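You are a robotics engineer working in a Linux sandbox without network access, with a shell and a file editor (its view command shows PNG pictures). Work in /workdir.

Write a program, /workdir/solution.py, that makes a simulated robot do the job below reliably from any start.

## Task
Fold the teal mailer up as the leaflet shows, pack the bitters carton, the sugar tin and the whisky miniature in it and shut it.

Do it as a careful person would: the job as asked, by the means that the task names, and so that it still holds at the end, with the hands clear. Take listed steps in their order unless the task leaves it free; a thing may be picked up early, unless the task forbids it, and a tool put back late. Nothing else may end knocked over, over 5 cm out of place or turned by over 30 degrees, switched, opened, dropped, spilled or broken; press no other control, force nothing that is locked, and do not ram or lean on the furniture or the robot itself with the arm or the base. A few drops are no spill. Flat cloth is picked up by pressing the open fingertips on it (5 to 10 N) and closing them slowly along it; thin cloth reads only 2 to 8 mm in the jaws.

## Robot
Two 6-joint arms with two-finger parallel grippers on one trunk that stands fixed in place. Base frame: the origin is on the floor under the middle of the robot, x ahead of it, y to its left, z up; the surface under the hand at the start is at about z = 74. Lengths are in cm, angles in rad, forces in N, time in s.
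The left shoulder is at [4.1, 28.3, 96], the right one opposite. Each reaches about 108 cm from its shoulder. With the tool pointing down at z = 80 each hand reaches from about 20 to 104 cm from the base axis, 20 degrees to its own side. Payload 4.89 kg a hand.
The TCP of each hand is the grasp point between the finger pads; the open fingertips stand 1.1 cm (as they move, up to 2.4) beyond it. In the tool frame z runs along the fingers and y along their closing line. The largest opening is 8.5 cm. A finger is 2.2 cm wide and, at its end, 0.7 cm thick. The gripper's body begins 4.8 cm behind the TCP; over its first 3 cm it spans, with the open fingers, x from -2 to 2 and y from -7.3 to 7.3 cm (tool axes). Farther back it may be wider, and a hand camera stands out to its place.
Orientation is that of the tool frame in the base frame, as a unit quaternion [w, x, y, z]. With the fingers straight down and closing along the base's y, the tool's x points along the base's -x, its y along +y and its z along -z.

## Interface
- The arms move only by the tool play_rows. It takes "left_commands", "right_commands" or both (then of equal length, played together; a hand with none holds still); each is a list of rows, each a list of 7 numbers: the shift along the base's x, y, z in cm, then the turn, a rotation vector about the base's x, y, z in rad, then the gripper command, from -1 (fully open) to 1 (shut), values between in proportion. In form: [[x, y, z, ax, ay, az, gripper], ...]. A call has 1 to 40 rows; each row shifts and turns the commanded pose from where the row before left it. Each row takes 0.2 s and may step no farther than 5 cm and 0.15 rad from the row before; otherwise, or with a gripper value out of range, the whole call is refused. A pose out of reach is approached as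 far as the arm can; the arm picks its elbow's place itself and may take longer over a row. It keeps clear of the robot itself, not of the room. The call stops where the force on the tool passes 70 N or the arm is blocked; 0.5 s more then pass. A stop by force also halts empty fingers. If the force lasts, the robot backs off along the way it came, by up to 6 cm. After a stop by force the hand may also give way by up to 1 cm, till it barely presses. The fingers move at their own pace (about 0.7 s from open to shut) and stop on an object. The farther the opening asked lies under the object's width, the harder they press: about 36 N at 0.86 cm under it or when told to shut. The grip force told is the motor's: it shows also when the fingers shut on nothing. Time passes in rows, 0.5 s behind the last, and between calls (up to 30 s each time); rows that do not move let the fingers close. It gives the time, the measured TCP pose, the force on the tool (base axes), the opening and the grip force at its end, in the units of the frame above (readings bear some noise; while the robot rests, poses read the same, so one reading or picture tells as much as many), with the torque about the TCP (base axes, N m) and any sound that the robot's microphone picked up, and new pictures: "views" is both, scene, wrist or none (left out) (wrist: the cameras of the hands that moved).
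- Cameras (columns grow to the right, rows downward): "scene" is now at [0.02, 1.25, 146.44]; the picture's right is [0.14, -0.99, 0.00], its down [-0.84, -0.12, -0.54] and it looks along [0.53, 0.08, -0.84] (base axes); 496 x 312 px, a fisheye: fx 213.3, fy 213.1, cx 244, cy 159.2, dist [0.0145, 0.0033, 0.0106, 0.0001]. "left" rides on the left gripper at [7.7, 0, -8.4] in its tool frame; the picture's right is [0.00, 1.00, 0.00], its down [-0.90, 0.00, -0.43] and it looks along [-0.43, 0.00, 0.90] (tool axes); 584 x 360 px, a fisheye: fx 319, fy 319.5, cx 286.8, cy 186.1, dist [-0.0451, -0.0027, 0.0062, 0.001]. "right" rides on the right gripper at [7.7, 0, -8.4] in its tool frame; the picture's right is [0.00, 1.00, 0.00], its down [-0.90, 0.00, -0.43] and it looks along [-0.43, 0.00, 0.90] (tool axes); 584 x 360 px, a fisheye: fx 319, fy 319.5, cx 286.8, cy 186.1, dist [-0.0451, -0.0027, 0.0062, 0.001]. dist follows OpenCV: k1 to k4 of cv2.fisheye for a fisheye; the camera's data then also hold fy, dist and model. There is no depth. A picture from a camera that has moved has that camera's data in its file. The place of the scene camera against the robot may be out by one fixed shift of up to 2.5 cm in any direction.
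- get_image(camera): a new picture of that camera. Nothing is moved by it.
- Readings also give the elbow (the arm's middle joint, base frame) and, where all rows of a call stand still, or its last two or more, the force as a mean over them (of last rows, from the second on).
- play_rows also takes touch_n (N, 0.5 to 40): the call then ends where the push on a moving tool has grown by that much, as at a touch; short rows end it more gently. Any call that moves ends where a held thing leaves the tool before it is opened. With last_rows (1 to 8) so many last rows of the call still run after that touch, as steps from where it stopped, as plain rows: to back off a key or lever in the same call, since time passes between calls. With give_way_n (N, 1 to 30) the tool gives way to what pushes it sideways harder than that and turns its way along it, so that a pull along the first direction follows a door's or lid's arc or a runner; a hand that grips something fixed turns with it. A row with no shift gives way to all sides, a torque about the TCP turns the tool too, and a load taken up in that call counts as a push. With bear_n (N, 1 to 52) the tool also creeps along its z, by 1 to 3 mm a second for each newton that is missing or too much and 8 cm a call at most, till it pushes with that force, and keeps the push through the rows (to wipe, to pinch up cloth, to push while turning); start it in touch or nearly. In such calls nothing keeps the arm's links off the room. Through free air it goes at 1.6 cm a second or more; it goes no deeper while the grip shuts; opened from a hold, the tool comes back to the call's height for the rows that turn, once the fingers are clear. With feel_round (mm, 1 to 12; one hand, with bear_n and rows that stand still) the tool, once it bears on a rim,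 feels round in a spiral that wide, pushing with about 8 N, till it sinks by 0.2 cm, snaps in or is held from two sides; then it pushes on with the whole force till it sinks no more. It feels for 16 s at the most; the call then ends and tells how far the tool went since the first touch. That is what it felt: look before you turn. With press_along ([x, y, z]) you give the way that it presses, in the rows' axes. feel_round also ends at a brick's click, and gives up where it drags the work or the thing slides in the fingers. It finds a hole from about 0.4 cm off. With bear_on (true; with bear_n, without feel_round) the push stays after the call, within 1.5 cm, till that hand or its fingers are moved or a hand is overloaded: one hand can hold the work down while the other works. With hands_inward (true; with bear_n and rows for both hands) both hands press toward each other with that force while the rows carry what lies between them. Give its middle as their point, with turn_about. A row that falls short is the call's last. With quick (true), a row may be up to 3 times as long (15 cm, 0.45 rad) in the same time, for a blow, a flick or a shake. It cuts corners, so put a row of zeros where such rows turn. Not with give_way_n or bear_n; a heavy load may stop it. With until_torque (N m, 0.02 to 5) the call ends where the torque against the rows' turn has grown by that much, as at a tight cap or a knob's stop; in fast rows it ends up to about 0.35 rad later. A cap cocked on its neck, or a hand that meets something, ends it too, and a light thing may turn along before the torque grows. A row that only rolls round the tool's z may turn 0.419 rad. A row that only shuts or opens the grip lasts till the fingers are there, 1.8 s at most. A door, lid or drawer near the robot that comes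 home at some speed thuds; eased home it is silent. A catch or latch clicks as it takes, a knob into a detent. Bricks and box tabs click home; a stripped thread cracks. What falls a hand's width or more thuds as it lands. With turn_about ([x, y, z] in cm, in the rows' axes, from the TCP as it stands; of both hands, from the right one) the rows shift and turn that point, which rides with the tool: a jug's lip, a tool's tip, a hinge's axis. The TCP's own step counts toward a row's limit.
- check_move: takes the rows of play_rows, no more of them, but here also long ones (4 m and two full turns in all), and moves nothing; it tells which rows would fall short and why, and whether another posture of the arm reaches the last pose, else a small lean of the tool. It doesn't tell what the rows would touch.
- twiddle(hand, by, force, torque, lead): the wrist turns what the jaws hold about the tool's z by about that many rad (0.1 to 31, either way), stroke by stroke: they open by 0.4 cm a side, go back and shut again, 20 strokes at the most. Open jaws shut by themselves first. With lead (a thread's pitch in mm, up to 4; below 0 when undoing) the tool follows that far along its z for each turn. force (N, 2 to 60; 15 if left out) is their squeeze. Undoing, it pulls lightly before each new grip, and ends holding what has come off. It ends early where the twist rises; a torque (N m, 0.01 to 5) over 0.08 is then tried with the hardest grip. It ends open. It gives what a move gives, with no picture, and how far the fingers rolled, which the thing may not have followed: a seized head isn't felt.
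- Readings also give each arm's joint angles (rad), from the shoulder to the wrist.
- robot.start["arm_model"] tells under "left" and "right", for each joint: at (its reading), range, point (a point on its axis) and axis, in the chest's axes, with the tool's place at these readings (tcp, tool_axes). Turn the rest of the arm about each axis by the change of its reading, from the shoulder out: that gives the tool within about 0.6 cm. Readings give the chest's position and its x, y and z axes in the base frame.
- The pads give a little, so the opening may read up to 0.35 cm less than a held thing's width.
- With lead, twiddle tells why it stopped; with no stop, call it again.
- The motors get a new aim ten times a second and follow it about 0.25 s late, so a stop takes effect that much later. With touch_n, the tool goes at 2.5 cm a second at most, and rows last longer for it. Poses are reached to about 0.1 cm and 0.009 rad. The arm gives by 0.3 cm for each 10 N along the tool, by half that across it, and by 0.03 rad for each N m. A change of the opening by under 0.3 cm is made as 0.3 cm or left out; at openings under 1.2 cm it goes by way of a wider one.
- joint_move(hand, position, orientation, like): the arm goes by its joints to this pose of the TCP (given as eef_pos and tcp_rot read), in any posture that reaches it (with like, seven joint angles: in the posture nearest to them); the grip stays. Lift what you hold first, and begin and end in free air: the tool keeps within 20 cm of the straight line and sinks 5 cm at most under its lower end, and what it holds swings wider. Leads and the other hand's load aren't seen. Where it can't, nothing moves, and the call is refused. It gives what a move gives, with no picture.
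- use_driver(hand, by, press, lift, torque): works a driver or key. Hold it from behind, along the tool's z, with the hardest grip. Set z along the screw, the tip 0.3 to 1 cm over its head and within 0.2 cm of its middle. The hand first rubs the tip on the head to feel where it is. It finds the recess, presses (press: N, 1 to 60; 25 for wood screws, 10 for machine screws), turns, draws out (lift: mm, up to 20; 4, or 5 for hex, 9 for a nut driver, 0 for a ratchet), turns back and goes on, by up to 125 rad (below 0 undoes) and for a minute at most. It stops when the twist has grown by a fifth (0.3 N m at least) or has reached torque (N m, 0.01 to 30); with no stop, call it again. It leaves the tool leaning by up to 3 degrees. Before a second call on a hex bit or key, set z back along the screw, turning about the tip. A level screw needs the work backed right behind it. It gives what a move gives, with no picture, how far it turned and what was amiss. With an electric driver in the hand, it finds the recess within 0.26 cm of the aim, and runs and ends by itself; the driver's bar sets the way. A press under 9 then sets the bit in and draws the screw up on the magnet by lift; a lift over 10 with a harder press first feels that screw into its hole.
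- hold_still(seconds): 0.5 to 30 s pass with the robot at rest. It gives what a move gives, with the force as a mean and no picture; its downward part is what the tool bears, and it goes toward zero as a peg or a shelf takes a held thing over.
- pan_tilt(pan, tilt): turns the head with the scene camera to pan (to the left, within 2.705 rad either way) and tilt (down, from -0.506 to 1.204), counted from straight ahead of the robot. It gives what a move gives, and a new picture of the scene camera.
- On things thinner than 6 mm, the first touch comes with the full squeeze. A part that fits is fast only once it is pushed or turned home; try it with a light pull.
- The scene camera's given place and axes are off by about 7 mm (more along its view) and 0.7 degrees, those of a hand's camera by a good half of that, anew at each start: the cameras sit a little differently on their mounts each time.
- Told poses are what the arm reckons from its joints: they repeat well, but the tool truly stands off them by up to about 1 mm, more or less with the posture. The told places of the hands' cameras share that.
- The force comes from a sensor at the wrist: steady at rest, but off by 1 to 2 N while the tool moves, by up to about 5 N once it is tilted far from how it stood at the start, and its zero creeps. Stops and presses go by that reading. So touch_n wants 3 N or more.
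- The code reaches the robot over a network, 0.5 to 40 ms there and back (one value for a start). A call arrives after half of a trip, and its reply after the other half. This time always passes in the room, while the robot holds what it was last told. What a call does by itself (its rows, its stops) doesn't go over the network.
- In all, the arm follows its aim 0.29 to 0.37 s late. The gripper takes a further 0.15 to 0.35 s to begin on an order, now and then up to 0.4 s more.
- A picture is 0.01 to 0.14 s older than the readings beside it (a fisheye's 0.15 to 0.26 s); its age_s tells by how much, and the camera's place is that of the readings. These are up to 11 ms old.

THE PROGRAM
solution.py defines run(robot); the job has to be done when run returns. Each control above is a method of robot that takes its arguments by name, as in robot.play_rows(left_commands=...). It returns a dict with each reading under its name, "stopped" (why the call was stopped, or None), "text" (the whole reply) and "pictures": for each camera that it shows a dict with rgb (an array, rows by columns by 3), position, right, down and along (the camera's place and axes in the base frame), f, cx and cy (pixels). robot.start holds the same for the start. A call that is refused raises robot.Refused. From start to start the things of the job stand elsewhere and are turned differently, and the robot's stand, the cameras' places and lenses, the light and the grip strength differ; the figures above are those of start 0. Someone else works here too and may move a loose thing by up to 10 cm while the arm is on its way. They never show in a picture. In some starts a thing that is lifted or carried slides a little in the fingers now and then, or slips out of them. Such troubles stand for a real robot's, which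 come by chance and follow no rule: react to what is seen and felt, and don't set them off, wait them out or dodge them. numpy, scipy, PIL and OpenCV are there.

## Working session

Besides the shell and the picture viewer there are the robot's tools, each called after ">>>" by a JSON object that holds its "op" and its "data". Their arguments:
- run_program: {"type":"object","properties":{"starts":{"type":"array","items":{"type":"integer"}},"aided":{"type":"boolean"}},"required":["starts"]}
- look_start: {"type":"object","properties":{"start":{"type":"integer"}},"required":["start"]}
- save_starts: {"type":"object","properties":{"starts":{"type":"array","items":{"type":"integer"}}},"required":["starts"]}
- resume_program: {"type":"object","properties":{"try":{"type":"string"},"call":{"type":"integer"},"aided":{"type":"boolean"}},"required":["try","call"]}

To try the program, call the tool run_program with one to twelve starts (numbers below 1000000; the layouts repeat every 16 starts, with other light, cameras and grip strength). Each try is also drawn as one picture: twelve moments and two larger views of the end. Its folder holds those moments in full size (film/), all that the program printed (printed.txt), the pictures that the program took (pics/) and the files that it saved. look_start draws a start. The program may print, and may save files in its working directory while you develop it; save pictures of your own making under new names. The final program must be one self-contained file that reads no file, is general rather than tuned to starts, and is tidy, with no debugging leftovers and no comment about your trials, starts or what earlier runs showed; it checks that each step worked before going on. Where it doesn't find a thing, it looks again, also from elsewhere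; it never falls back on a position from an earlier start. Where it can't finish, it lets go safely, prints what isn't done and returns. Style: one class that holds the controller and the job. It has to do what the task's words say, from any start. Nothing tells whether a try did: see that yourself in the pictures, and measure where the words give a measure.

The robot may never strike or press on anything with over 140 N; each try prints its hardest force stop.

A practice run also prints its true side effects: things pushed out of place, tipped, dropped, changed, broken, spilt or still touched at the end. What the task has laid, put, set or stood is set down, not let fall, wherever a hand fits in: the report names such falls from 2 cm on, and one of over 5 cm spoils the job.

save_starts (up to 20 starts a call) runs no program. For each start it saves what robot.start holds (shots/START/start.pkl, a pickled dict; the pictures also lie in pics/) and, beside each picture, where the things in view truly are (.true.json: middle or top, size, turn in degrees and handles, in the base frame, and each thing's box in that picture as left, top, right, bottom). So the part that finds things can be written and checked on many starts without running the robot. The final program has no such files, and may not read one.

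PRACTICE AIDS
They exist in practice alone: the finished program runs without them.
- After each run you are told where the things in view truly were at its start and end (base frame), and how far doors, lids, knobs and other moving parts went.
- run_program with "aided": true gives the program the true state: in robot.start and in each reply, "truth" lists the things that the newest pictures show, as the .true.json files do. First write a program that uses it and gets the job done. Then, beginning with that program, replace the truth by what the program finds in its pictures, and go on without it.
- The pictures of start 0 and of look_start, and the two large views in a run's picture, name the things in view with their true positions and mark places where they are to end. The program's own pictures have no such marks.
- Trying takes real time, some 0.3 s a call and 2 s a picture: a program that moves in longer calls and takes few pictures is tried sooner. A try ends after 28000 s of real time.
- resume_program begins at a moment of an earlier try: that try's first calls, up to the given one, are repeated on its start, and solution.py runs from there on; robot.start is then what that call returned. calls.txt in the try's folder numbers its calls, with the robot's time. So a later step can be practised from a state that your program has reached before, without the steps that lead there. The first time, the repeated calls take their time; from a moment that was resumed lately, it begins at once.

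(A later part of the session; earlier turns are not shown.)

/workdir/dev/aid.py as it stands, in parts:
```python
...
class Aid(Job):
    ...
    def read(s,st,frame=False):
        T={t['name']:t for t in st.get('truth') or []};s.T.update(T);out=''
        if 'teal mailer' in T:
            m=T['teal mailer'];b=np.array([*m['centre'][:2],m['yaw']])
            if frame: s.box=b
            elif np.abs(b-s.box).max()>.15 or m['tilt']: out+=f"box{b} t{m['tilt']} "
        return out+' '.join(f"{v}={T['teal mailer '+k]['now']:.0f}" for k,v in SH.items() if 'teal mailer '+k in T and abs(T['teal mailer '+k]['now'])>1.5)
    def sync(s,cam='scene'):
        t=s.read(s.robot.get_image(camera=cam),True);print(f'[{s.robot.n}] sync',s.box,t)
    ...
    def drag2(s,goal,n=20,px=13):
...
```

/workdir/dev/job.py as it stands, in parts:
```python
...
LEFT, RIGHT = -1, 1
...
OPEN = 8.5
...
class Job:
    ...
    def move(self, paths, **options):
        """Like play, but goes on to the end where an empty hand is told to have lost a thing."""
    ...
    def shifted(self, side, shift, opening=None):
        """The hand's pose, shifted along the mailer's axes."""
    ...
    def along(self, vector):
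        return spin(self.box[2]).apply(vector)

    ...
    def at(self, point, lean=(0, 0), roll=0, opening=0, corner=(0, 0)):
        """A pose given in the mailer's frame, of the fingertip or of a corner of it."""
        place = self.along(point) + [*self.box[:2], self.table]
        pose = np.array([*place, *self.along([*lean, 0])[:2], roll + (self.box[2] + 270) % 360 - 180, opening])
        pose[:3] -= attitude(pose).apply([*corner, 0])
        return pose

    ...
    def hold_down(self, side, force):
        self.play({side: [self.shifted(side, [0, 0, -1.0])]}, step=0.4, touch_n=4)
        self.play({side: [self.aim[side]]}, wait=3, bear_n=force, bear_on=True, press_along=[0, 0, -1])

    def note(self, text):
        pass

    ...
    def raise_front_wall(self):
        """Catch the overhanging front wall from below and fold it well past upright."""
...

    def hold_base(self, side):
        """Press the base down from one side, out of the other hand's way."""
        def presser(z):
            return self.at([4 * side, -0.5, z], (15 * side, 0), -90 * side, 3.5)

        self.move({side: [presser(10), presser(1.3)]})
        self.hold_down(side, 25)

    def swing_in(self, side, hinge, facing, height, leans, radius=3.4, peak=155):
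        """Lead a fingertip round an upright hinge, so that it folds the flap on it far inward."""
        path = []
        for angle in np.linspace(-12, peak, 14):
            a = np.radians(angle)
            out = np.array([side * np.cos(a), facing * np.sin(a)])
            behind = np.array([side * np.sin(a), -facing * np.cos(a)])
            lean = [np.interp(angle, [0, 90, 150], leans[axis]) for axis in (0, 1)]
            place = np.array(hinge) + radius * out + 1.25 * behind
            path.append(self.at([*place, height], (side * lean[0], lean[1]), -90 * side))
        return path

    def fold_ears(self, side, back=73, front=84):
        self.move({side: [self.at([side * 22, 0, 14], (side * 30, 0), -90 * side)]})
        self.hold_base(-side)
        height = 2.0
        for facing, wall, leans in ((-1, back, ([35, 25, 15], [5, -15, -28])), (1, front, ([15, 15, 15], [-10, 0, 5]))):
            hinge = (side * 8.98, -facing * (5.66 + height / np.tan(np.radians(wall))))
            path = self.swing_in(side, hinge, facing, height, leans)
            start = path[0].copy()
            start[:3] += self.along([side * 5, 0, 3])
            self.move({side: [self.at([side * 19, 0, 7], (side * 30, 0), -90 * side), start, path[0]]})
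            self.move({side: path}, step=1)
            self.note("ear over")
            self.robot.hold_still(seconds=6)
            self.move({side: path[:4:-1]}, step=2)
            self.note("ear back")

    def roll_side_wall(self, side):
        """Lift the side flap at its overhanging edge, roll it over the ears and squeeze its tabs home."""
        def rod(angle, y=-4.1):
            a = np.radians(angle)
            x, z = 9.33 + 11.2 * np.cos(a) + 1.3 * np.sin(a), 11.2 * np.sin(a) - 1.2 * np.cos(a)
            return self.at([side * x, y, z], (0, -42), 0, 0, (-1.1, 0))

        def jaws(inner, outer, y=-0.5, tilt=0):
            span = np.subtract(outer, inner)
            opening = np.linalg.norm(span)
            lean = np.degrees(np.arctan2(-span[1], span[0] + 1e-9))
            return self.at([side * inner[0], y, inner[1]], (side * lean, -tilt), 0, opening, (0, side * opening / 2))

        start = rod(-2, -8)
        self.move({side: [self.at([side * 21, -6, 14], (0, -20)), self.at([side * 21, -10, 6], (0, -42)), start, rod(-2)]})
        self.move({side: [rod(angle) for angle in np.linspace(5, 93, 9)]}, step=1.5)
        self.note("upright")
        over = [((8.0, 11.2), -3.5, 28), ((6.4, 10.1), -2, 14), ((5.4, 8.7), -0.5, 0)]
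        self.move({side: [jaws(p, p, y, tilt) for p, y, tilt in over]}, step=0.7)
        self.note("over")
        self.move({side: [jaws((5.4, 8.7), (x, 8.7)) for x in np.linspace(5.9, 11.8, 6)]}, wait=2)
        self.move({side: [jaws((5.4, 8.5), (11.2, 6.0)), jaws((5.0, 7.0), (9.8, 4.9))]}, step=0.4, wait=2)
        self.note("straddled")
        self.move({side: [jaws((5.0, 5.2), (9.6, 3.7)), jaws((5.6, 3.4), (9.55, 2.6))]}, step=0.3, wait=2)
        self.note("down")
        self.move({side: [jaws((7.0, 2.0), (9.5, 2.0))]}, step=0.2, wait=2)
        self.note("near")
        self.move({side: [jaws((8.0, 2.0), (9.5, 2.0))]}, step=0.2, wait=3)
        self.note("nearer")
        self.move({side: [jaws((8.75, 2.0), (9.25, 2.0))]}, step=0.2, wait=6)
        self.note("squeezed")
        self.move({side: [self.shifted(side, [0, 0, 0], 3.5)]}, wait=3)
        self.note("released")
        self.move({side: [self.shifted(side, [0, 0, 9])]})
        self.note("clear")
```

>>> {"op": "resume_program", "data": {"try": "018_start0", "call": 38, "aided": true}}

```text
start 0: the program ran to its end; ended at 119 s after 36 calls; force stops 0; side effects: wj gift is still touched; picture: runs/020_start0/film.png
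truly, at the start (base frame, cm): teal mailer middle [60.6, 5.2, 74.1], turned -81.0 degrees; bitters carton middle [70.7, -33.0, 74.9], turned -9.0 degrees; teal mailer inside top [61.0, 5.3, 74.3], turned -81.0 degrees; sugar tin middle [56.6, -27.0, 74.9], turned -95.0 degrees; whisky miniature middle [75.1, 43.9, 75.0], turned 24.0 degrees; teal mailer left inner wall middle [57.7, 24.7, 74.1], turned to 0.0 degrees (shut 90.0, open 0.0); teal mailer left wall top middle [58.2, 21.2, 74.1], turned to 0.0 degrees (shut 90.0, open 0.0); teal mailer left front ear middle [50.2, 15.3, 74.1], turned to -0.0 degrees (shut 90.0, open 0.0); teal mailer left outer wall middle [58.8, 17.7, 74.1], turned to -0.0 degrees (shut 90.0, open 0.0); teal mailer left back ear middle [67.6, 17.9, 74.1], turned to 0.0 degrees (shut 90.0, open 0.0); teal mailer front wall middle [51.9, 3.9, 74.1], turned to 0.0 degrees (shut 90.0, open 0.0); teal mailer right inner wall middle [63.6, -14.3, 74.1], turned to 0.0 degrees (shut 90.0, open 0.0); teal mailer right front ear middle [53.7, -7.5, 74.1], turned to -0.0 degrees (shut 90.0, open 0.0); teal mailer right wall top middle [63.0, -10.8, 74.1], turned to 0.0 degrees (shut 90.0, open 0.0); teal mailer back wall middle [69.4, 6.5, 74.1], turned to -0.0 degrees (shut 90.0, open 0.0); teal mailer right outer wall middle [62.5, -7.2, 74.1], turned to -0.0 degrees (shut 90.0, open 0.0)
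truly, at the end (base frame, cm): teal mailer middle [56.1, 3.0, 74.1], turned -91.0 degrees; bitters carton middle [70.7, -33.0, 74.9], turned -9.0 degrees; teal mailer inside top [56.5, 3.0, 74.3], turned -91.0 degrees; sugar tin middle [56.6, -27.0, 74.9], turned -95.0 degrees; whisky miniature middle [75.1, 43.9, 75.0], turned 24.0 degrees; teal mailer back wall middle [62.7, 2.9, 77.3], turned to 72.8 degrees (shut 90.0, open 0.0); teal mailer left front ear middle [50.2, 14.5, 77.2], turned to -0.9 degrees (shut 90.0, open 0.0); teal mailer front wall middle [50.1, 3.0, 77.4], turned to 83.9 degrees (shut 90.0, open 0.0); teal mailer right back ear middle [62.6, -8.6, 77.1], turned to -0.0 degrees (shut 90.0, open 0.0); teal mailer right outer wall middle [56.0, -9.6, 74.2], turned to 0.0 degrees (shut 90.0, open 0.0); teal mailer right front ear middle [50.0, -8.5, 77.2], turned to -0.9 degrees (shut 90.0, open 0.0); teal mailer lid middle [65.2, 2.8, 85.6], turned to 1.1 degrees (shut 90.0, open 0.0); teal mailer right wall top middle [55.9, -13.2, 74.2], turned to -0.1 degrees (shut 90.0, open 0.0); teal mailer right lid wing middle [65.1, -7.8, 85.7], turned to 0.0 degrees (shut 90.0, open 0.0); teal mailer left outer wall middle [56.3, 15.6, 74.2], turned to 0.0 degrees (shut 90.0, open 0.0); teal mailer left back ear middle [62.8, 14.4, 77.1], turned to 0.0 degrees (shut 90.0, open 0.0)
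truly, parts that move: teal mailer left inner wall turns from 90 (shut) to 0 (open) degrees: 0 at the start, 0 to 0 on the way, 0 at the end; teal mailer left wall top turns from 90 (shut) to 0 (open) degrees: 0 at the start, -0.1 to 0 on the way, -0.1 at the end; teal mailer left front ear turns from 90 (shut) to 0 (open) degrees: -0 at the start, -14.4 to -0 on the way, -0.9 at the end; teal mailer left outer wall turns from 90 (shut) to 0 (open) degrees: -0 at the start, -0 to -0 on the way, 0 at the end; teal mailer left back ear turns from 90 (shut) to 0 (open) degrees: 0 at the start, 0 to 0 on the way, 0 at the end; teal mailer front wall turns from 90 (shut) to 0 (open) degrees: 0 at the start, 0 to 141.9 on the way, 83.9 at the end; teal mailer right inner wall turns from 90 (shut) to 0 (open) degrees: 0 at the start, 0 to 0 on the way, 0 at the end; teal mailer right front ear turns from 90 (shut) to 0 (open) degrees: -0 at the start, -14.4 to 0.1 on the way, -0.9 at the end
[2] zero: l[-6.46 -3.51 4.97]F[ 0.5 -0. -0.4]w0.0 F=84 B=73
[4] out 80: l[-6.52 -5.37 5.01]F[0.4 0. 0.1]w0.0 F=80 B=73
[6] free: l[-6.5 -3.59 5. ]F[ 0.5 -0.3 -0.2]w0.0 F=80 B=73
[8] out 76: l[-6.46 -5.69 4.96]F[ 0.5 0.2 -0.1]w0.0 F=76 B=73
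[10] free: l[-6.5 -3.53 5.01]F[ 0.5 0. -0.4]w0.0 F=76 B=73
[12] out 70: l[-6.47 -6.22 4.95]F[ 0.5 0.3 -0. ]w0.0 F=70 B=73
[14] free: l[-6.49 -3.57 4.99]F[ 0.3 -0. -0.3]w0.0 F=70 B=73
[16] out 60: l[-6.53 -7.26 4.99]F[0.7 0.9 0. ]w0.0 F=60 B=73
[18] free: l[-6.51 -3.6 4.94]F[ 0.3 -0.4 -0.2]w0.0 F=67 B=73
[20] zero: l[ -6.49 -12.15 4.74]F[ 0.2 -0.1 -0.2]w0.0 F=67 B=73
[22] in 85: l[-6.5 -7.3 4.73]F[-0.3 -0.8 -0.1]w0.0 F=86 B=73
[24] free: l[ -6.46 -11.11 4.8 ]F[-0.1 -0.3 -0.3]w0.0 F=84 B=73
[26] in 92: l[-6.44 -6.74 4.78]F[ 0.4 -1.6 -0.6]w0.0 F=92 B=73
[28] free: l[ -6.43 -11.04 4.75]F[ 0.3 -0.4 -0.1]w0.0 F=84 B=73
[30] in 100: l[-6.43 -5.99 4.74]F[ 0.3 -1.5 0.3]w0.0 F=101 B=73
[32] free: l[ -6.37 -11.01 4.75]F[-0.3 -0.7 -0.3]w0.0 F=84 B=73
[34] in 115: l[-6.41 -4.58 4.8 ]F[ 0.2 -1.9 0.2]w0.0 F=116 B=73
[36] free: l[ -6.38 -11.03 4.71]F[ 0.2 -0.3 -0.3]w0.0 F=84 B=73
```

```bash
cd /workdir
python3 - <<'EOF'
s=open('/workdir/dev/job.py').read()
a=s.index('    def hold_base');b=s.index('    def roll_side_wall')
s=s[:a]+'''    def hold_base(self, side):
        """Press the base down from one side, out of the other hand's way."""
        def presser(z):
            return self.at([4 * side, 0.2, z], (15 * side, 0), -90 * side, 2.5)

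        self.move({side: [presser(10), presser(1.3)]})
        self.hold_down(side, 25)

    def swing_in(self, side, hinge, facing, leans, radius, peak):
        """Poses that lead a fingertip round an upright hinge, so that it folds the flap on it far inward."""
        path = []
        for angle in np.linspace(-10, peak, 13):
            a = np.radians(angle)
            out = np.array([side * np.cos(a), facing * np.sin(a), 0])
            behind = np.array([side * np.sin(a), -facing * np.cos(a), 0])
            gap = 0.14 + 1.1 * abs(behind[0]) + 1.2 * abs(behind[1])
            lean = [np.interp(angle, [45, 95, 150], leans[axis]) for axis in (0, 1)]
            path.append(self.at(hinge + radius * out + gap * behind, (side * lean[0], lean[1]), -90 * side))
        return path

    def fold_ears(self, side):
        """Fold both ears of one side so far in that they spring back square."""
        for facing, leans in ((-1, ([42, 32, 10], [0, -18, -25])), (1, ([12, 12, 8], [-8, 0, 4]))):
            path = self.swing_in(side, np.array([side * 8.98, -facing * 6.2, 1.4]), facing, leans, 4.2, 152)
            start = path[0].copy()
            start[:3] += self.along([side * 5, 0, 3])
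            self.move({side: [self.at([side * 19, 0, 8], (side * 30, 0), -90 * side), start, path[0]]})
            self.move({side: path[:5]}, step=1.2)
            self.note("ear 44")
            self.move({side: path[5:]}, step=1.2)
            self.note("ear over")
            self.robot.hold_still(seconds=6)
            self.move({side: path[:4:-1]}, step=2)
            self.note("ear back")
        self.move({side: [self.shifted(side, [4, 0, 10])]})

'''+s[b:]
open('/workdir/dev/job.py','w').write(s)
EOF
cat > solution.py <<'EOF'
import sys; sys.path.insert(0,'/workdir/dev')
from aid import *
def run(robot):
    j=Aid(robot)
    j.move({RIGHT:[j.shifted(RIGHT,[0,0,3]),j.at([13,-3,10],(0,-10),0,OPEN)],LEFT:[j.at([-18,0,22],(-30,0),-30,OPEN),j.at([-13,0,10],(0,0),0,OPEN)]})
    j.drag2((50.8,3,-90))
    j.sync()
    j.raise_front_wall()
    j.move({RIGHT:[j.shifted(RIGHT,[0,0,10]),j.at([19,-2,14],(20,0),-90)]})
    j.sync()
    j.cams=('scene','right')
    j.hold_base(LEFT)
    j.fold_ears(RIGHT)
    j.sync()
    j.roll_side_wall(RIGHT)
EOF
```

```text
(no output)
```

>>> {"op": "resume_program", "data": {"try": "017_start0", "call": 25, "aided": true}}

```text
start 0: the program ran to its end; ended at 161 s after 75 calls; force stops 3, the hardest at 74 N; side effects: wj gift is still touched; picture: runs/021_start0/film.png
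truly, at the start (base frame, cm): teal mailer middle [60.6, 5.2, 74.1], turned -81.0 degrees; bitters carton middle [70.7, -33.0, 74.9], turned -9.0 degrees; teal mailer inside top [61.0, 5.3, 74.3], turned -81.0 degrees; sugar tin middle [56.6, -27.0, 74.9], turned -95.0 degrees; whisky miniature middle [75.1, 43.9, 75.0], turned 24.0 degrees; teal mailer left inner wall middle [57.7, 24.7, 74.1], turned to 0.0 degrees (shut 90.0, open 0.0); teal mailer left wall top middle [58.2, 21.2, 74.1], turned to 0.0 degrees (shut 90.0, open 0.0); teal mailer left front ear middle [50.2, 15.3, 74.1], turned to -0.0 degrees (shut 90.0, open 0.0); teal mailer left outer wall middle [58.8, 17.7, 74.1], turned to -0.0 degrees (shut 90.0, open 0.0); teal mailer left back ear middle [67.6, 17.9, 74.1], turned to 0.0 degrees (shut 90.0, open 0.0); teal mailer front wall middle [51.9, 3.9, 74.1], turned to 0.0 degrees (shut 90.0, open 0.0); teal mailer right inner wall middle [63.6, -14.3, 74.1], turned to 0.0 degrees (shut 90.0, open 0.0); teal mailer right front ear middle [53.7, -7.5, 74.1], turned to -0.0 degrees (shut 90.0, open 0.0); teal mailer right wall top middle [63.0, -10.8, 74.1], turned to 0.0 degrees (shut 90.0, open 0.0); teal mailer back wall middle [69.4, 6.5, 74.1], turned to -0.0 degrees (shut 90.0, open 0.0); teal mailer right outer wall middle [62.5, -7.2, 74.1], turned to -0.0 degrees (shut 90.0, open 0.0)
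truly, at the end (base frame, cm): teal mailer middle [54.3, 3.7, 74.1], turned -87.0 degrees; bitters carton middle [70.7, -33.0, 74.9], turned -9.0 degrees; teal mailer inside top [54.7, 3.7, 74.3], turned -87.0 degrees; sugar tin middle [56.6, -27.0, 74.9], turned -95.0 degrees; teal mailer front wall middle [47.6, 3.3, 77.2], turned to 70.5 degrees (shut 90.0, open 0.0); teal mailer left front ear middle [46.7, 14.7, 77.0], turned to -6.0 degrees (shut 90.0, open 0.0); teal mailer left outer wall middle [53.6, 16.2, 74.2], turned to 0.2 degrees (shut 90.0, open 0.0); teal mailer right inner wall middle [54.9, -6.6, 81.9], turned to 65.8 degrees (shut 90.0, open 0.0); teal mailer back wall middle [61.0, 4.1, 77.2], turned to 70.3 degrees (shut 90.0, open 0.0); teal mailer left back ear middle [60.3, 15.5, 77.1], turned to 0.0 degrees (shut 90.0, open 0.0); teal mailer right wall top middle [55.0, -9.3, 79.9], turned to 27.0 degrees (shut 90.0, open 0.0); teal mailer left wall top middle [53.4, 19.8, 74.2], turned to -0.2 degrees (shut 90.0, open 0.0); teal mailer right front ear middle [50.5, -5.8, 77.9], turned to 83.3 degrees (shut 90.0, open 0.0); teal mailer right outer wall middle [54.9, -7.5, 76.9], turned to 56.1 degrees (shut 90.0, open 0.0); teal mailer right lid wing middle [64.6, -6.4, 85.5], turned to 0.0 degrees (shut 90.0, open 0.0); teal mailer right back ear middle [59.2, -5.2, 77.9], turned to 85.8 degrees (shut 90.0, open 0.0)
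truly, parts that move: teal mailer left inner wall turns from 90 (shut) to 0 (open) degrees: 0 at the start, 0 to 0.3 on the way, 0.2 at the end; teal mailer left wall top turns from 90 (shut) to 0 (open) degrees: 0 at the start, -0.3 to 0 on the way, -0.2 at the end; teal mailer left front ear turns from 90 (shut) to 0 (open) degrees: -0 at the start, -17.5 to -0 on the way, -6 at the end; teal mailer left outer wall turns from 90 (shut) to 0 (open) degrees: -0 at the start, -0 to 0.6 on the way, 0.2 at the end; teal mailer left back ear turns from 90 (shut) to 0 (open) degrees: 0 at the start, 0 to 0 on the way, 0 at the end; teal mailer front wall turns from 90 (shut) to 0 (open) degrees: 0 at the start, 0 to 142.8 on the way, 70.5 at the end; teal mailer right inner wall turns from 90 (shut) to 0 (open) degrees: 0 at the start, 0 to 114.8 on the way, 65.8 at the end; teal mailer right front ear turns from 90 (shut) to 0 (open) degrees: -0 at the start, -17.5 to 142.1 on the way, 83.3 at the end
=86
[40] ear over: l[-4.19 0.35 0.59]F[-21.8 -6.9 24.3]w2.5 r[ 6.37 -2.49 1.65]F[28.9 2.5 4.2]w0.0 F=77 B=72 LFe=-6 RFe=142 RBe=86
[44] ear back: l[-4.15 0.36 0.47]F[-3.8 -2.1 24.8]w2.5 r[12.64 -3.61 1.29]F[0.4 0.7 0.1]w0.0 F=76 B=71 LFe=-6 RFe=83 RBe=86
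[46] sync [ 51.    3.2 -91. ] F=76 B=71 LFe=-6 RFe=83 RBe=86
   ! 47 right hand out of reach, approached as far as the arm can: row 20 (row 20: the arm would meet the robot's body; short by 0.8 cm and 0.0 rad)
[50] upright: l[-3.97 0.31 0.46]F[-1.3 -1.2 23.9]w2.5 r[10.05 -4.96 10.48]F[ 2.7 -1.5 0.5]w0.0 box[ 51.2 3.1 -90. ] t0 F=76 B=71 RO=88 RT=5 RI=4 LFe=-6 RFe=89 RBe=89
[53] over: l[-3.82 0.88 0.42]F[ 4.6 19.6 24.6]w2.7 r[ 5.46 -0.82 8.99]F[ 6.5 -15.4 10.2]w0.0 box[ 53. 2.9 -78. ] t0 F=76 B=70 RO=94 RT=50 RI=13 LFe=-6 RFe=106 RBe=106
[57] straddled: l[-3.87 0.57 0.4 ]F[-0.1 2.8 24.5]w2.6 r[ 7.59 -0.44 6.16]F[5.8 0.4 7.1]w5.4 box[ 53. 3. -78.] t0 F=76 B=71 RO=96 RT=62 RI=18 LFe=-6 RFe=120 RBe=115
[60] down: l[-3.88 0.56 0.4 ]F[-0.2 3.9 25.3]w2.7 r[ 7.62 -0.27 4.92]F[ 9.3 -8.7 44.8]w4.7 box[ 53. 3. -78.] t0 F=73 B=71 RO=99 RT=35 RI=74 LFe=-6 RFe=124 RBe=122
   ! 61 stopped in row 9 (right hand): the force on the tool passed its limit at 72 N (the readings are from after the stop) (hand on the other arm); the commanded pose is now the measured one
[63] near: l[-3.92 0.69 0.52]F[-3. 4.1 23.6]w2.5 r[ 7.7 -0.11 5.39]F[ 3.8 -13. 69.1]w3.9 box[ 53.3 3. -80. ] t0 F=72 B=71 RO=98 RT=30 RI=81 LFe=-6 RFe=120 RBe=119
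   ! 64 stopped in row 18 (right hand): the force on the tool passed its limit at 73 N (the readings are from after the stop) (hand on the other arm); the commanded pose is now the measured one
[66] nearer: l[-3.98 0.79 0.55]F[-1.6 -0.6 5.2]w2.5 r[7.84 0.01 5.49]F[ 4. -3.2 7. ]w3.5 box[ 53.5 3.1 -81. ] t0 F=72 B=71 RO=97 RT=14 RI=101 LFe=-6 RFe=114 RBe=114
   ! 67 stopped in row 18 (right hand): the force on the tool passed its limit at 74 N (the readings are from after the stop); the commanded pose is now the measured one
[69] squeezed: l[-4.01 0.72 0.56]F[-1.6 -1.4 5. ]w2.5 r[8.06 0.13 5.48]F[ 5.6 -2.7 8.7]w2.9 box[ 53.9 3.1 -84. ] t0 F=71 B=71 RO=94 RT=8 RI=115 LFe=-6 RFe=103 RBe=103
[72] released: l[-3.96 0.75 0.54]F[-2.3 -1. 3.3]w2.5 r[8.06 0.13 5.59]F[0.6 0.3 2.2]w3.5 box[ 54.3 3.7 -87. ] t0 F=70 B=70 RO=87 RT=30 RI=94 LFe=-6 RFe=88 RBe=88
[75] clear: l[-3.93 0.74 0.54]F[-2.2 -1. 2.7]w2.5 r[ 8.1 0.15 14.36]F[0.3 0.2 0.4]w3.5 box[ 54.3 3.7 -87. ] t0 F=70 B=70 RO=56 RT=27 RI=66 LFe=-6 RFe=83 RBe=86
```

```bash
cd /workdir && head -20 runs/021_start0/printed.txt | cut -c1-200; ls runs/021_start0/pics | grep png | tr '\n' ' '
```

```text
[7] sync [ 50.8   3.1 -91. ] 
[11] held: l[ -5.01 -14.43 -2.22]F[-0.7 -0.8 -0.5]w0.0 r[3.44 2.29 0.31]F[ 3.1 -3.8 18.9]w8.6 B=68
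[13] over: l[-5.02 -2.82 2.59]F[-1.5 -8.8 9. ]w0.0 r[3.44 2.36 0.3 ]F[ 0.9 -2.1 25.2]w8.6 F=142 B=68 LFe=-15 RFe=-15
[17] back: l[ -7.94 -11.24 9.65]F[-0.1 -1.2 -0.5]w0.0 r[3.43 2.4 0.3 ]F[ 0.6 -1.6 25.6]w8.6 F=84 B=68 LFe=-6 RFe=-6
[19] sync [ 50.9   3.1 -91. ] F=84 LFe=-6 RFe=-6
[26] ear 44: l[-4.06 0.26 0.44]F[-1.4 -6.2 24.7]w2.5 r[13.24 4.53 1.36]F[2.7 2.2 0.7]w0.0 F=84 B=78 LFe=-6 RFe=-6 RBe=34
[29] ear over: l[-4.06 0.28 0.44]F[-1.2 -5.9 25.1]w2.5 r[6.03 2.73 1.39]F[ 1.7 -0.8 1. ]w0.0 F=79 B=72 LFe=-6 RFe=-7 RBe=146
[33] ear back: l[-4.05 0.29 0.45]F[-2. -4.7 24.8]w2.5 r[12.65 3.63 1.34]F[1.4 0.9 0.5]w0.0 F=77 B=72 LFe=-6 RFe=-6 RBe=86
[37] ear 44: l[-4.05 0.3 0.45]F[-1.3 -4.3 24.9]w2.5 r[13.2 -4.56 1.29]F[ 1.1 -1.5 0.6]w0.0 F=90 B=72 LFe=-6 RFe=31 RBe=86
[40] ear over: l[-4.19 0.35 0.59]F[-21.8 -6.9 24.3]w2.5 r[ 6.37 -2.49 1.65]F[28.9 2.5 4.2]w0.0 F=77 B=72 LFe=-6 RFe=142 RBe=86
[44] ear back: l[-4.15 0.36 0.47]F[-3.8 -2.1 24.8]w2.5 r[12.64 -3.61 1.29]F[0.4 0.7 0.1]w0.0 F=76 B=71 LFe=-6 RFe=83 RBe=86
[46] sync [ 51.    3.2 -91. ] F=76 B=71 LFe=-6 RFe=83 RBe=86
   ! 47 right hand out of reach, approached as far as the arm can: row 20 (row 20: the arm would meet the robot's body; short by 0.8 cm and 0.0 rad)
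[50] upright: l[-3.97 0.31 0.46]F[-1.3 -1.2 23.9]w2.5 r[10.05 -4.96 10.48]F[ 2.7 -1.5 0.5]w0.0 box[ 51.2 3.1 -90. ] t0 F=76 B=71 RO=88 RT=5 RI=4 LFe=-6 RFe=89 RBe=89
[53] over: l[-3.82 0.88 0.42]F[ 4.6 19.6 24.6]w2.7 r[ 5.46 -0.82 8.99]F[ 6.5 -15.4 10.2]w0.0 box[ 53. 2.9 -78. ] t0 F=76 B=70 RO=94 RT=50 RI=13 LFe=-6 RFe=106 RBe=106
[57] straddled: l[-3.87 0.57 0.4 ]F[-0.1 2.8 24.5]w2.6 r[ 7.59 -0.44 6.16]F[5.8 0.4 7.1]w5.4 box[ 53. 3. -78.] t0 F=76 B=71 RO=96 RT=62 RI=18 LFe=-6 RFe=120 RBe=115
[60] down: l[-3.88 0.56 0.4 ]F[-0.2 3.9 25.3]w2.7 r[ 7.62 -0.27 4.92]F[ 9.3 -8.7 44.8]w4.7 box[ 53. 3. -78.] t0 F=73 B=71 RO=99 RT=35 RI=74 LFe=-6 RFe=124 RBe=122
   ! 61 stopped in row 9 (right hand): the force on the tool passed its limit at 72 N (the readings are from after the stop) (hand on the other arm); the commanded pose is now the measured one
[63] near: l[-3.92 0.69 0.52]F[-3. 4.1 23.6]w2.5 r[ 7.7 -0.11 5.39]F[ 3.8 -13. 69.1]w3.9 box[ 53.3 3. -80. ] t0 F=72 B=71 RO=98 RT=30 RI=81 LFe=-6 RFe=120 RBe=119
   ! 64 stopped in row 18 (right hand): the force on the tool passed its limit at 73 N (the readings are from after the stop) (hand on the other arm); the commanded pose is now the measured one
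035_scene.png 044_scene.png 049_scene.png 052_scene.png 057_scene.png 059_scene.png 067_scene.png 068_right.png 070_scene.png 071_right.png 075_scene.png 076_right.png 079_scene.png 080_right.png 082_scene.png 083_right.png 087_scene.png 088_right.png 090_scene.png 094_scene.png 095_right.png 097_scene.png 098_right.png 101_scene.png 102_right.png 104_scene.png 105_right.png 107_scene.png 108_right.png 110_scene.png 111_right.png 113_scene.png 114_right.png 116_scene.png 117_right.png 119_scene.png 120_right.png 
```

```bash
cd /workdir
python3 - <<'EOF'
s=open('/workdir/dev/job.py').read()
s=s.replace("-90 * side","90 * side").replace("([42, 32, 10], [0, -18, -25])","([36, 30, 10], [0, -18, -25])")
a=s.index('    def roll_side_wall')
s=s[:a]+'''    def roll_side_wall(self, side):
        """Lift the side flap at its overhanging edge, roll it over the ears and squeeze its tabs home."""
        def rod(angle, y=-4.05):
            a = np.radians(angle)
            x, z = 9.33 + 11.4 * np.cos(a) + 1.4 * np.sin(a), 11.4 * np.sin(a) - 2.3 * np.cos(a)
            return self.at([side * x, y, z], (0, -25), 0, 0, (-1.1, 0))

        def jaws(inner, outer, y=-0.5, tilt=0):
            span = np.subtract(outer, inner)
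            opening = np.linalg.norm(span)
            lean = np.degrees(np.arctan2(-span[1], span[0] + 1e-9))
            return self.at([side * inner[0], y, inner[1]], (side * lean, -tilt), 0, opening, (0, side * opening / 2))

        self.move({side: [self.at([side * 21, -6, 12], (0, -20)), self.at([side * 21, -8.5, 4], (0, -25)), rod(-2, -7), rod(-2)]})
        self.move({side: [rod(angle) for angle in np.linspace(5, 91, 9)]}, step=1.5)
        self.note("upright")
        for p, y, tilt in [((8.2, 11.6), -3.5, 15), ((6.4, 10.8), -2, 7), ((4.9, 9.4), -0.5, 0), ((4.4, 8.0), -0.5, 0)]:
            self.move({side: [jaws(p, p, y, tilt)]}, step=0.7)
            self.note("over")
        self.move({side: [jaws((4.4, 8.0), (x, 8.0)) for x in np.linspace(5, 11.8, 6)]}, wait=2)
        self.move({side: [jaws((4.6, 7.8), (11.4, 5.4)), jaws((4.8, 6.6), (10.4, 4.6))]}, step=0.4, wait=2)
        self.note("straddled")
        for inner, outer in (((5.0, 5.2), (10.0, 3.7)), ((5.6, 3.6), (9.7, 2.6)), ((7, 2), (9.55, 2)), ((8, 2), (9.5, 2)), ((8.75, 2), (9.25, 2))):
            stopped = self.move({side: [jaws(inner, outer)]}, step=0.25, wait=3, touch_n=20)
            self.note("down")
            if stopped:
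                return
        self.move({side: [self.shifted(side, [0, 0, 0], 3.5)]}, wait=3)
        self.note("released")
        self.move({side: [self.shifted(side, [0, 0, 9])]})
        self.note("clear")
'''
open('/workdir/dev/job.py','w').write(s)
EOF
cat > solution.py <<'EOF'
import sys; sys.path.insert(0,'/workdir/dev')
from aid import *
def run(robot):
    j=Aid(robot)
    j.move({RIGHT:[j.at([19,-2,14],(20,0),90)],LEFT:[j.at([-6,-3,13],(-15,-5),-90,2.5)]})
    j.hold_base(LEFT)
    j.show=(RIGHT,)
    j.fold_ears(RIGHT)
    j.sync()
    j.cams=('scene','right')
    j.roll_side_wall(RIGHT)
EOF
```

```text
(no output)
```

>>> {"op": "resume_program", "data": {"try": "021_start0", "call": 44, "aided": true}}

```text
start 0: the program ran to its end; ended at 153 s after 48 calls; force stops 0; side effects: wj gift is still touched; wj gift right front ear is still touched; wj gift right side is still touched; wj gift right inner is still touched; picture: runs/022_start0/film.png
truly, at the start (base frame, cm): teal mailer middle [60.6, 5.2, 74.1], turned -81.0 degrees; bitters carton middle [70.7, -33.0, 74.9], turned -9.0 degrees; teal mailer inside top [61.0, 5.3, 74.3], turned -81.0 degrees; sugar tin middle [56.6, -27.0, 74.9], turned -95.0 degrees; whisky miniature middle [75.1, 43.9, 75.0], turned 24.0 degrees; teal mailer left inner wall middle [57.7, 24.7, 74.1], turned to 0.0 degrees (shut 90.0, open 0.0); teal mailer left wall top middle [58.2, 21.2, 74.1], turned to 0.0 degrees (shut 90.0, open 0.0); teal mailer left front ear middle [50.2, 15.3, 74.1], turned to -0.0 degrees (shut 90.0, open 0.0); teal mailer left outer wall middle [58.8, 17.7, 74.1], turned to -0.0 degrees (shut 90.0, open 0.0); teal mailer left back ear middle [67.6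, 17.9, 74.1], turned to 0.0 degrees (shut 90.0, open 0.0); teal mailer front wall middle [51.9, 3.9, 74.1], turned to 0.0 degrees (shut 90.0, open 0.0); teal mailer right inner wall middle [63.6, -14.3, 74.1], turned to 0.0 degrees (shut 90.0, open 0.0); teal mailer right front ear middle [53.7, -7.5, 74.1], turned to -0.0 degrees (shut 90.0, open 0.0); teal mailer right wall top middle [63.0, -10.8, 74.1], turned to 0.0 degrees (shut 90.0, open 0.0); teal mailer back wall middle [69.4, 6.5, 74.1], turned to -0.0 degrees (shut 90.0, open 0.0); teal mailer right outer wall middle [62.5, -7.2, 74.1], turned to -0.0 degrees (shut 90.0, open 0.0)
truly, at the end (base frame, cm): teal mailer middle [53.8, 3.1, 74.1], turned -72.0 degrees; bitters carton middle [70.7, -33.0, 74.9], turned -9.0 degrees; teal mailer inside top [54.2, 3.2, 74.3], turned -72.0 degrees; sugar tin middle [56.6, -27.0, 74.9], turned -95.0 degrees; teal mailer right front ear middle [52.6, -5.9, 77.6], turned to 109.3 degrees (shut 90.0, open 0.0); teal mailer right wall top middle [56.5, -5.3, 81.0], turned to 24.1 degrees (shut 90.0, open 0.0); teal mailer right inner wall middle [55.6, -2.6, 79.5], turned to 96.1 degrees (shut 90.0, open 0.0); teal mailer right outer wall middle [56.6, -5.6, 77.4], turned to 93.3 degrees (shut 90.0, open 0.0); teal mailer front wall middle [47.8, 1.2, 77.3], turned to 79.6 degrees (shut 90.0, open 0.0); teal mailer left outer wall middle [49.9, 15.1, 74.2], turned to 0.1 degrees (shut 90.0, open 0.0); teal mailer left front ear middle [44.1, 12.1, 77.2], turned to -6.0 degrees (shut 90.0, open 0.0); teal mailer back wall middle [60.5, 5.2, 77.1], turned to 65.3 degrees (shut 90.0, open 0.0); teal mailer left back ear middle [56.9, 16.2, 77.0], turned to 0.0 degrees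 (shut 90.0, open 0.0); teal mailer right back ear middle [60.9, -3.7, 78.0], turned to 98.2 degrees (shut 90.0, open 0.0); teal mailer left wall top middle [48.8, 18.5, 74.2], turned to -0.2 degrees (shut 90.0, open 0.0); teal mailer left inner wall middle [47.8, 21.9, 74.2], turned to 0.1 degrees (shut 90.0, open 0.0)
truly, parts that move: teal mailer left inner wall turns from 90 (shut) to 0 (open) degrees: 0 at the start, 0 to 0.3 on the way, 0.1 at the end; teal mailer left wall top turns from 90 (shut) to 0 (open) degrees: 0 at the start, -0.3 to 0 on the way, -0.2 at the end; teal mailer left front ear turns from 90 (shut) to 0 (open) degrees: -0 at the start, -17.5 to -0 on the way, -6 at the end; teal mailer left outer wall turns from 90 (shut) to 0 (open) degrees: -0 at the start, -0 to 0.1 on the way, 0.1 at the end; teal mailer left back ear turns from 90 (shut) to 0 (open) degrees: 0 at the start, 0 to 0 on the way, 0 at the end; teal mailer front wall turns from 90 (shut) to 0 (open) degrees: 0 at the start, 0 to 142.8 on the way, 79.6 at the end; teal mailer right inner wall turns from 90 (shut) to 0 (open) degrees: 0 at the start, 0 to 96.1 on the way, 96.1 at the end; teal mailer right front ear turns from 90 (shut) to 0 (open) degrees: -0 at the start, -17.5 to 160.7 on the way, 109.3 at the end
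[7] ear 44: r[13.3 4.41 1.49]F[2. 2. 0.2]w0.0 F=84 B=80 LFe=-6 RFe=-6 RBe=35
[9] ear over: r[6.12 2.6 1.43]F[ 1.7 -0.8 1. ]w0.0 F=78 B=72 LFe=-6 RFe=-6 RBe=143
[12] ear back: r[12.8 3.45 1.39]F[1.5 0.9 0.1]w0.0 F=77 B=72 LFe=-6 RFe=-6 RBe=84
[15] ear 44: r[13.29 -4.75 1.53]F[ 0.9 -1.2 0.8]w0.0 F=91 B=72 LFe=-6 RFe=28 RBe=84
[17] ear over: r[ 6.09 -2.86 1.64]F[1.9 0.9 4.2]w0.0 F=84 B=71 LFe=-6 RFe=161 RBe=84
[20] ear back: r[12.74 -3.77 1.55]F[1.1 0.8 0.7]w0.0 F=76 B=71 LFe=-6 RFe=95 RBe=84
[22] sync [ 51.    3.1 -91. ] F=76 B=71 LFe=-6 RFe=95
[26] upright: r[10.47 -5.13 10.93]F[ 2. -0.7 0.3]w0.0 box[ 51.2 3.1 -90. ] t0 F=76 B=71 RO=85 RT=5 RI=4 LFe=-6 RFe=95
[29] over: r[ 8.15 -3.7 11.48]F[ 3.6 -5.8 -0.7]w0.0 box[ 52.1 3. -84. ] t0 F=76 B=70 RO=94 RT=10 RI=8 LFe=-6 RFe=109 RBe=102
[32] over: r[ 6.49 -2.31 10.64]F[ 5.8 -8.7 1.3]w0.0 box[ 53.2 3. -77. ] t0 F=75 B=69 RO=98 RT=22 RI=13 LFe=-6 RFe=132 RBe=115
[35] over: r[ 4.86 -0.57 9.33]F[ 1.9 -0.7 2.3]w0.0 box[ 53.9 3. -72. ] t0 F=73 B=67 RO=98 RT=45 RI=13 LFe=-6 RFe=127 RBe=113
[38] over: r[ 4.31 -0.51 7.97]F[0.8 0.2 2.5]w0.0 box[ 53.9 3. -72. ] t0 F=72 B=66 RO=98 RT=58 RI=14 LFe=-6 RFe=122 RBe=115
[42] straddled: r[ 7.76 -0.45 5.76]F[8.8 1. 6.6]w6.2 box[ 53.8 3. -72. ] t0 F=77 B=65 RO=92 RT=63 RI=28 LFe=-6 RFe=104 RBe=102
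[45] down: r[ 7.83 -0.42 4.87]F[14.2 0.1 12.4]w5.5 box[ 53.8 3.1 -72. ] t0 F=81 B=65 RO=94 RT=54 RI=52 LFe=-6 RFe=121 RBe=105
[48] down: r[ 8.29 -0.29 4.44]F[ 7.3 -1.6 1.4]w4.6 box[ 53.8 3.1 -72. ] t0 F=80 B=65 RO=93 RT=24 RI=96 LFe=-6 RFe=109 RBe=98
```

```bash
cd /workdir; ls; cat solution.py
```

```text
dev
pics
runs
shots
solution.py
start0
tmp
import sys; sys.path.insert(0,'/workdir/dev')
from aid import *
def run(robot):
    j=Aid(robot)
    j.move({RIGHT:[j.at([19,-2,14],(20,0),90)],LEFT:[j.at([-6,-3,13],(-15,-5),-90,2.5)]})
    j.hold_base(LEFT)
    j.show=(RIGHT,)
    j.fold_ears(RIGHT)
    j.sync()
    j.cams=('scene','right')
    j.roll_side_wall(RIGHT)
```

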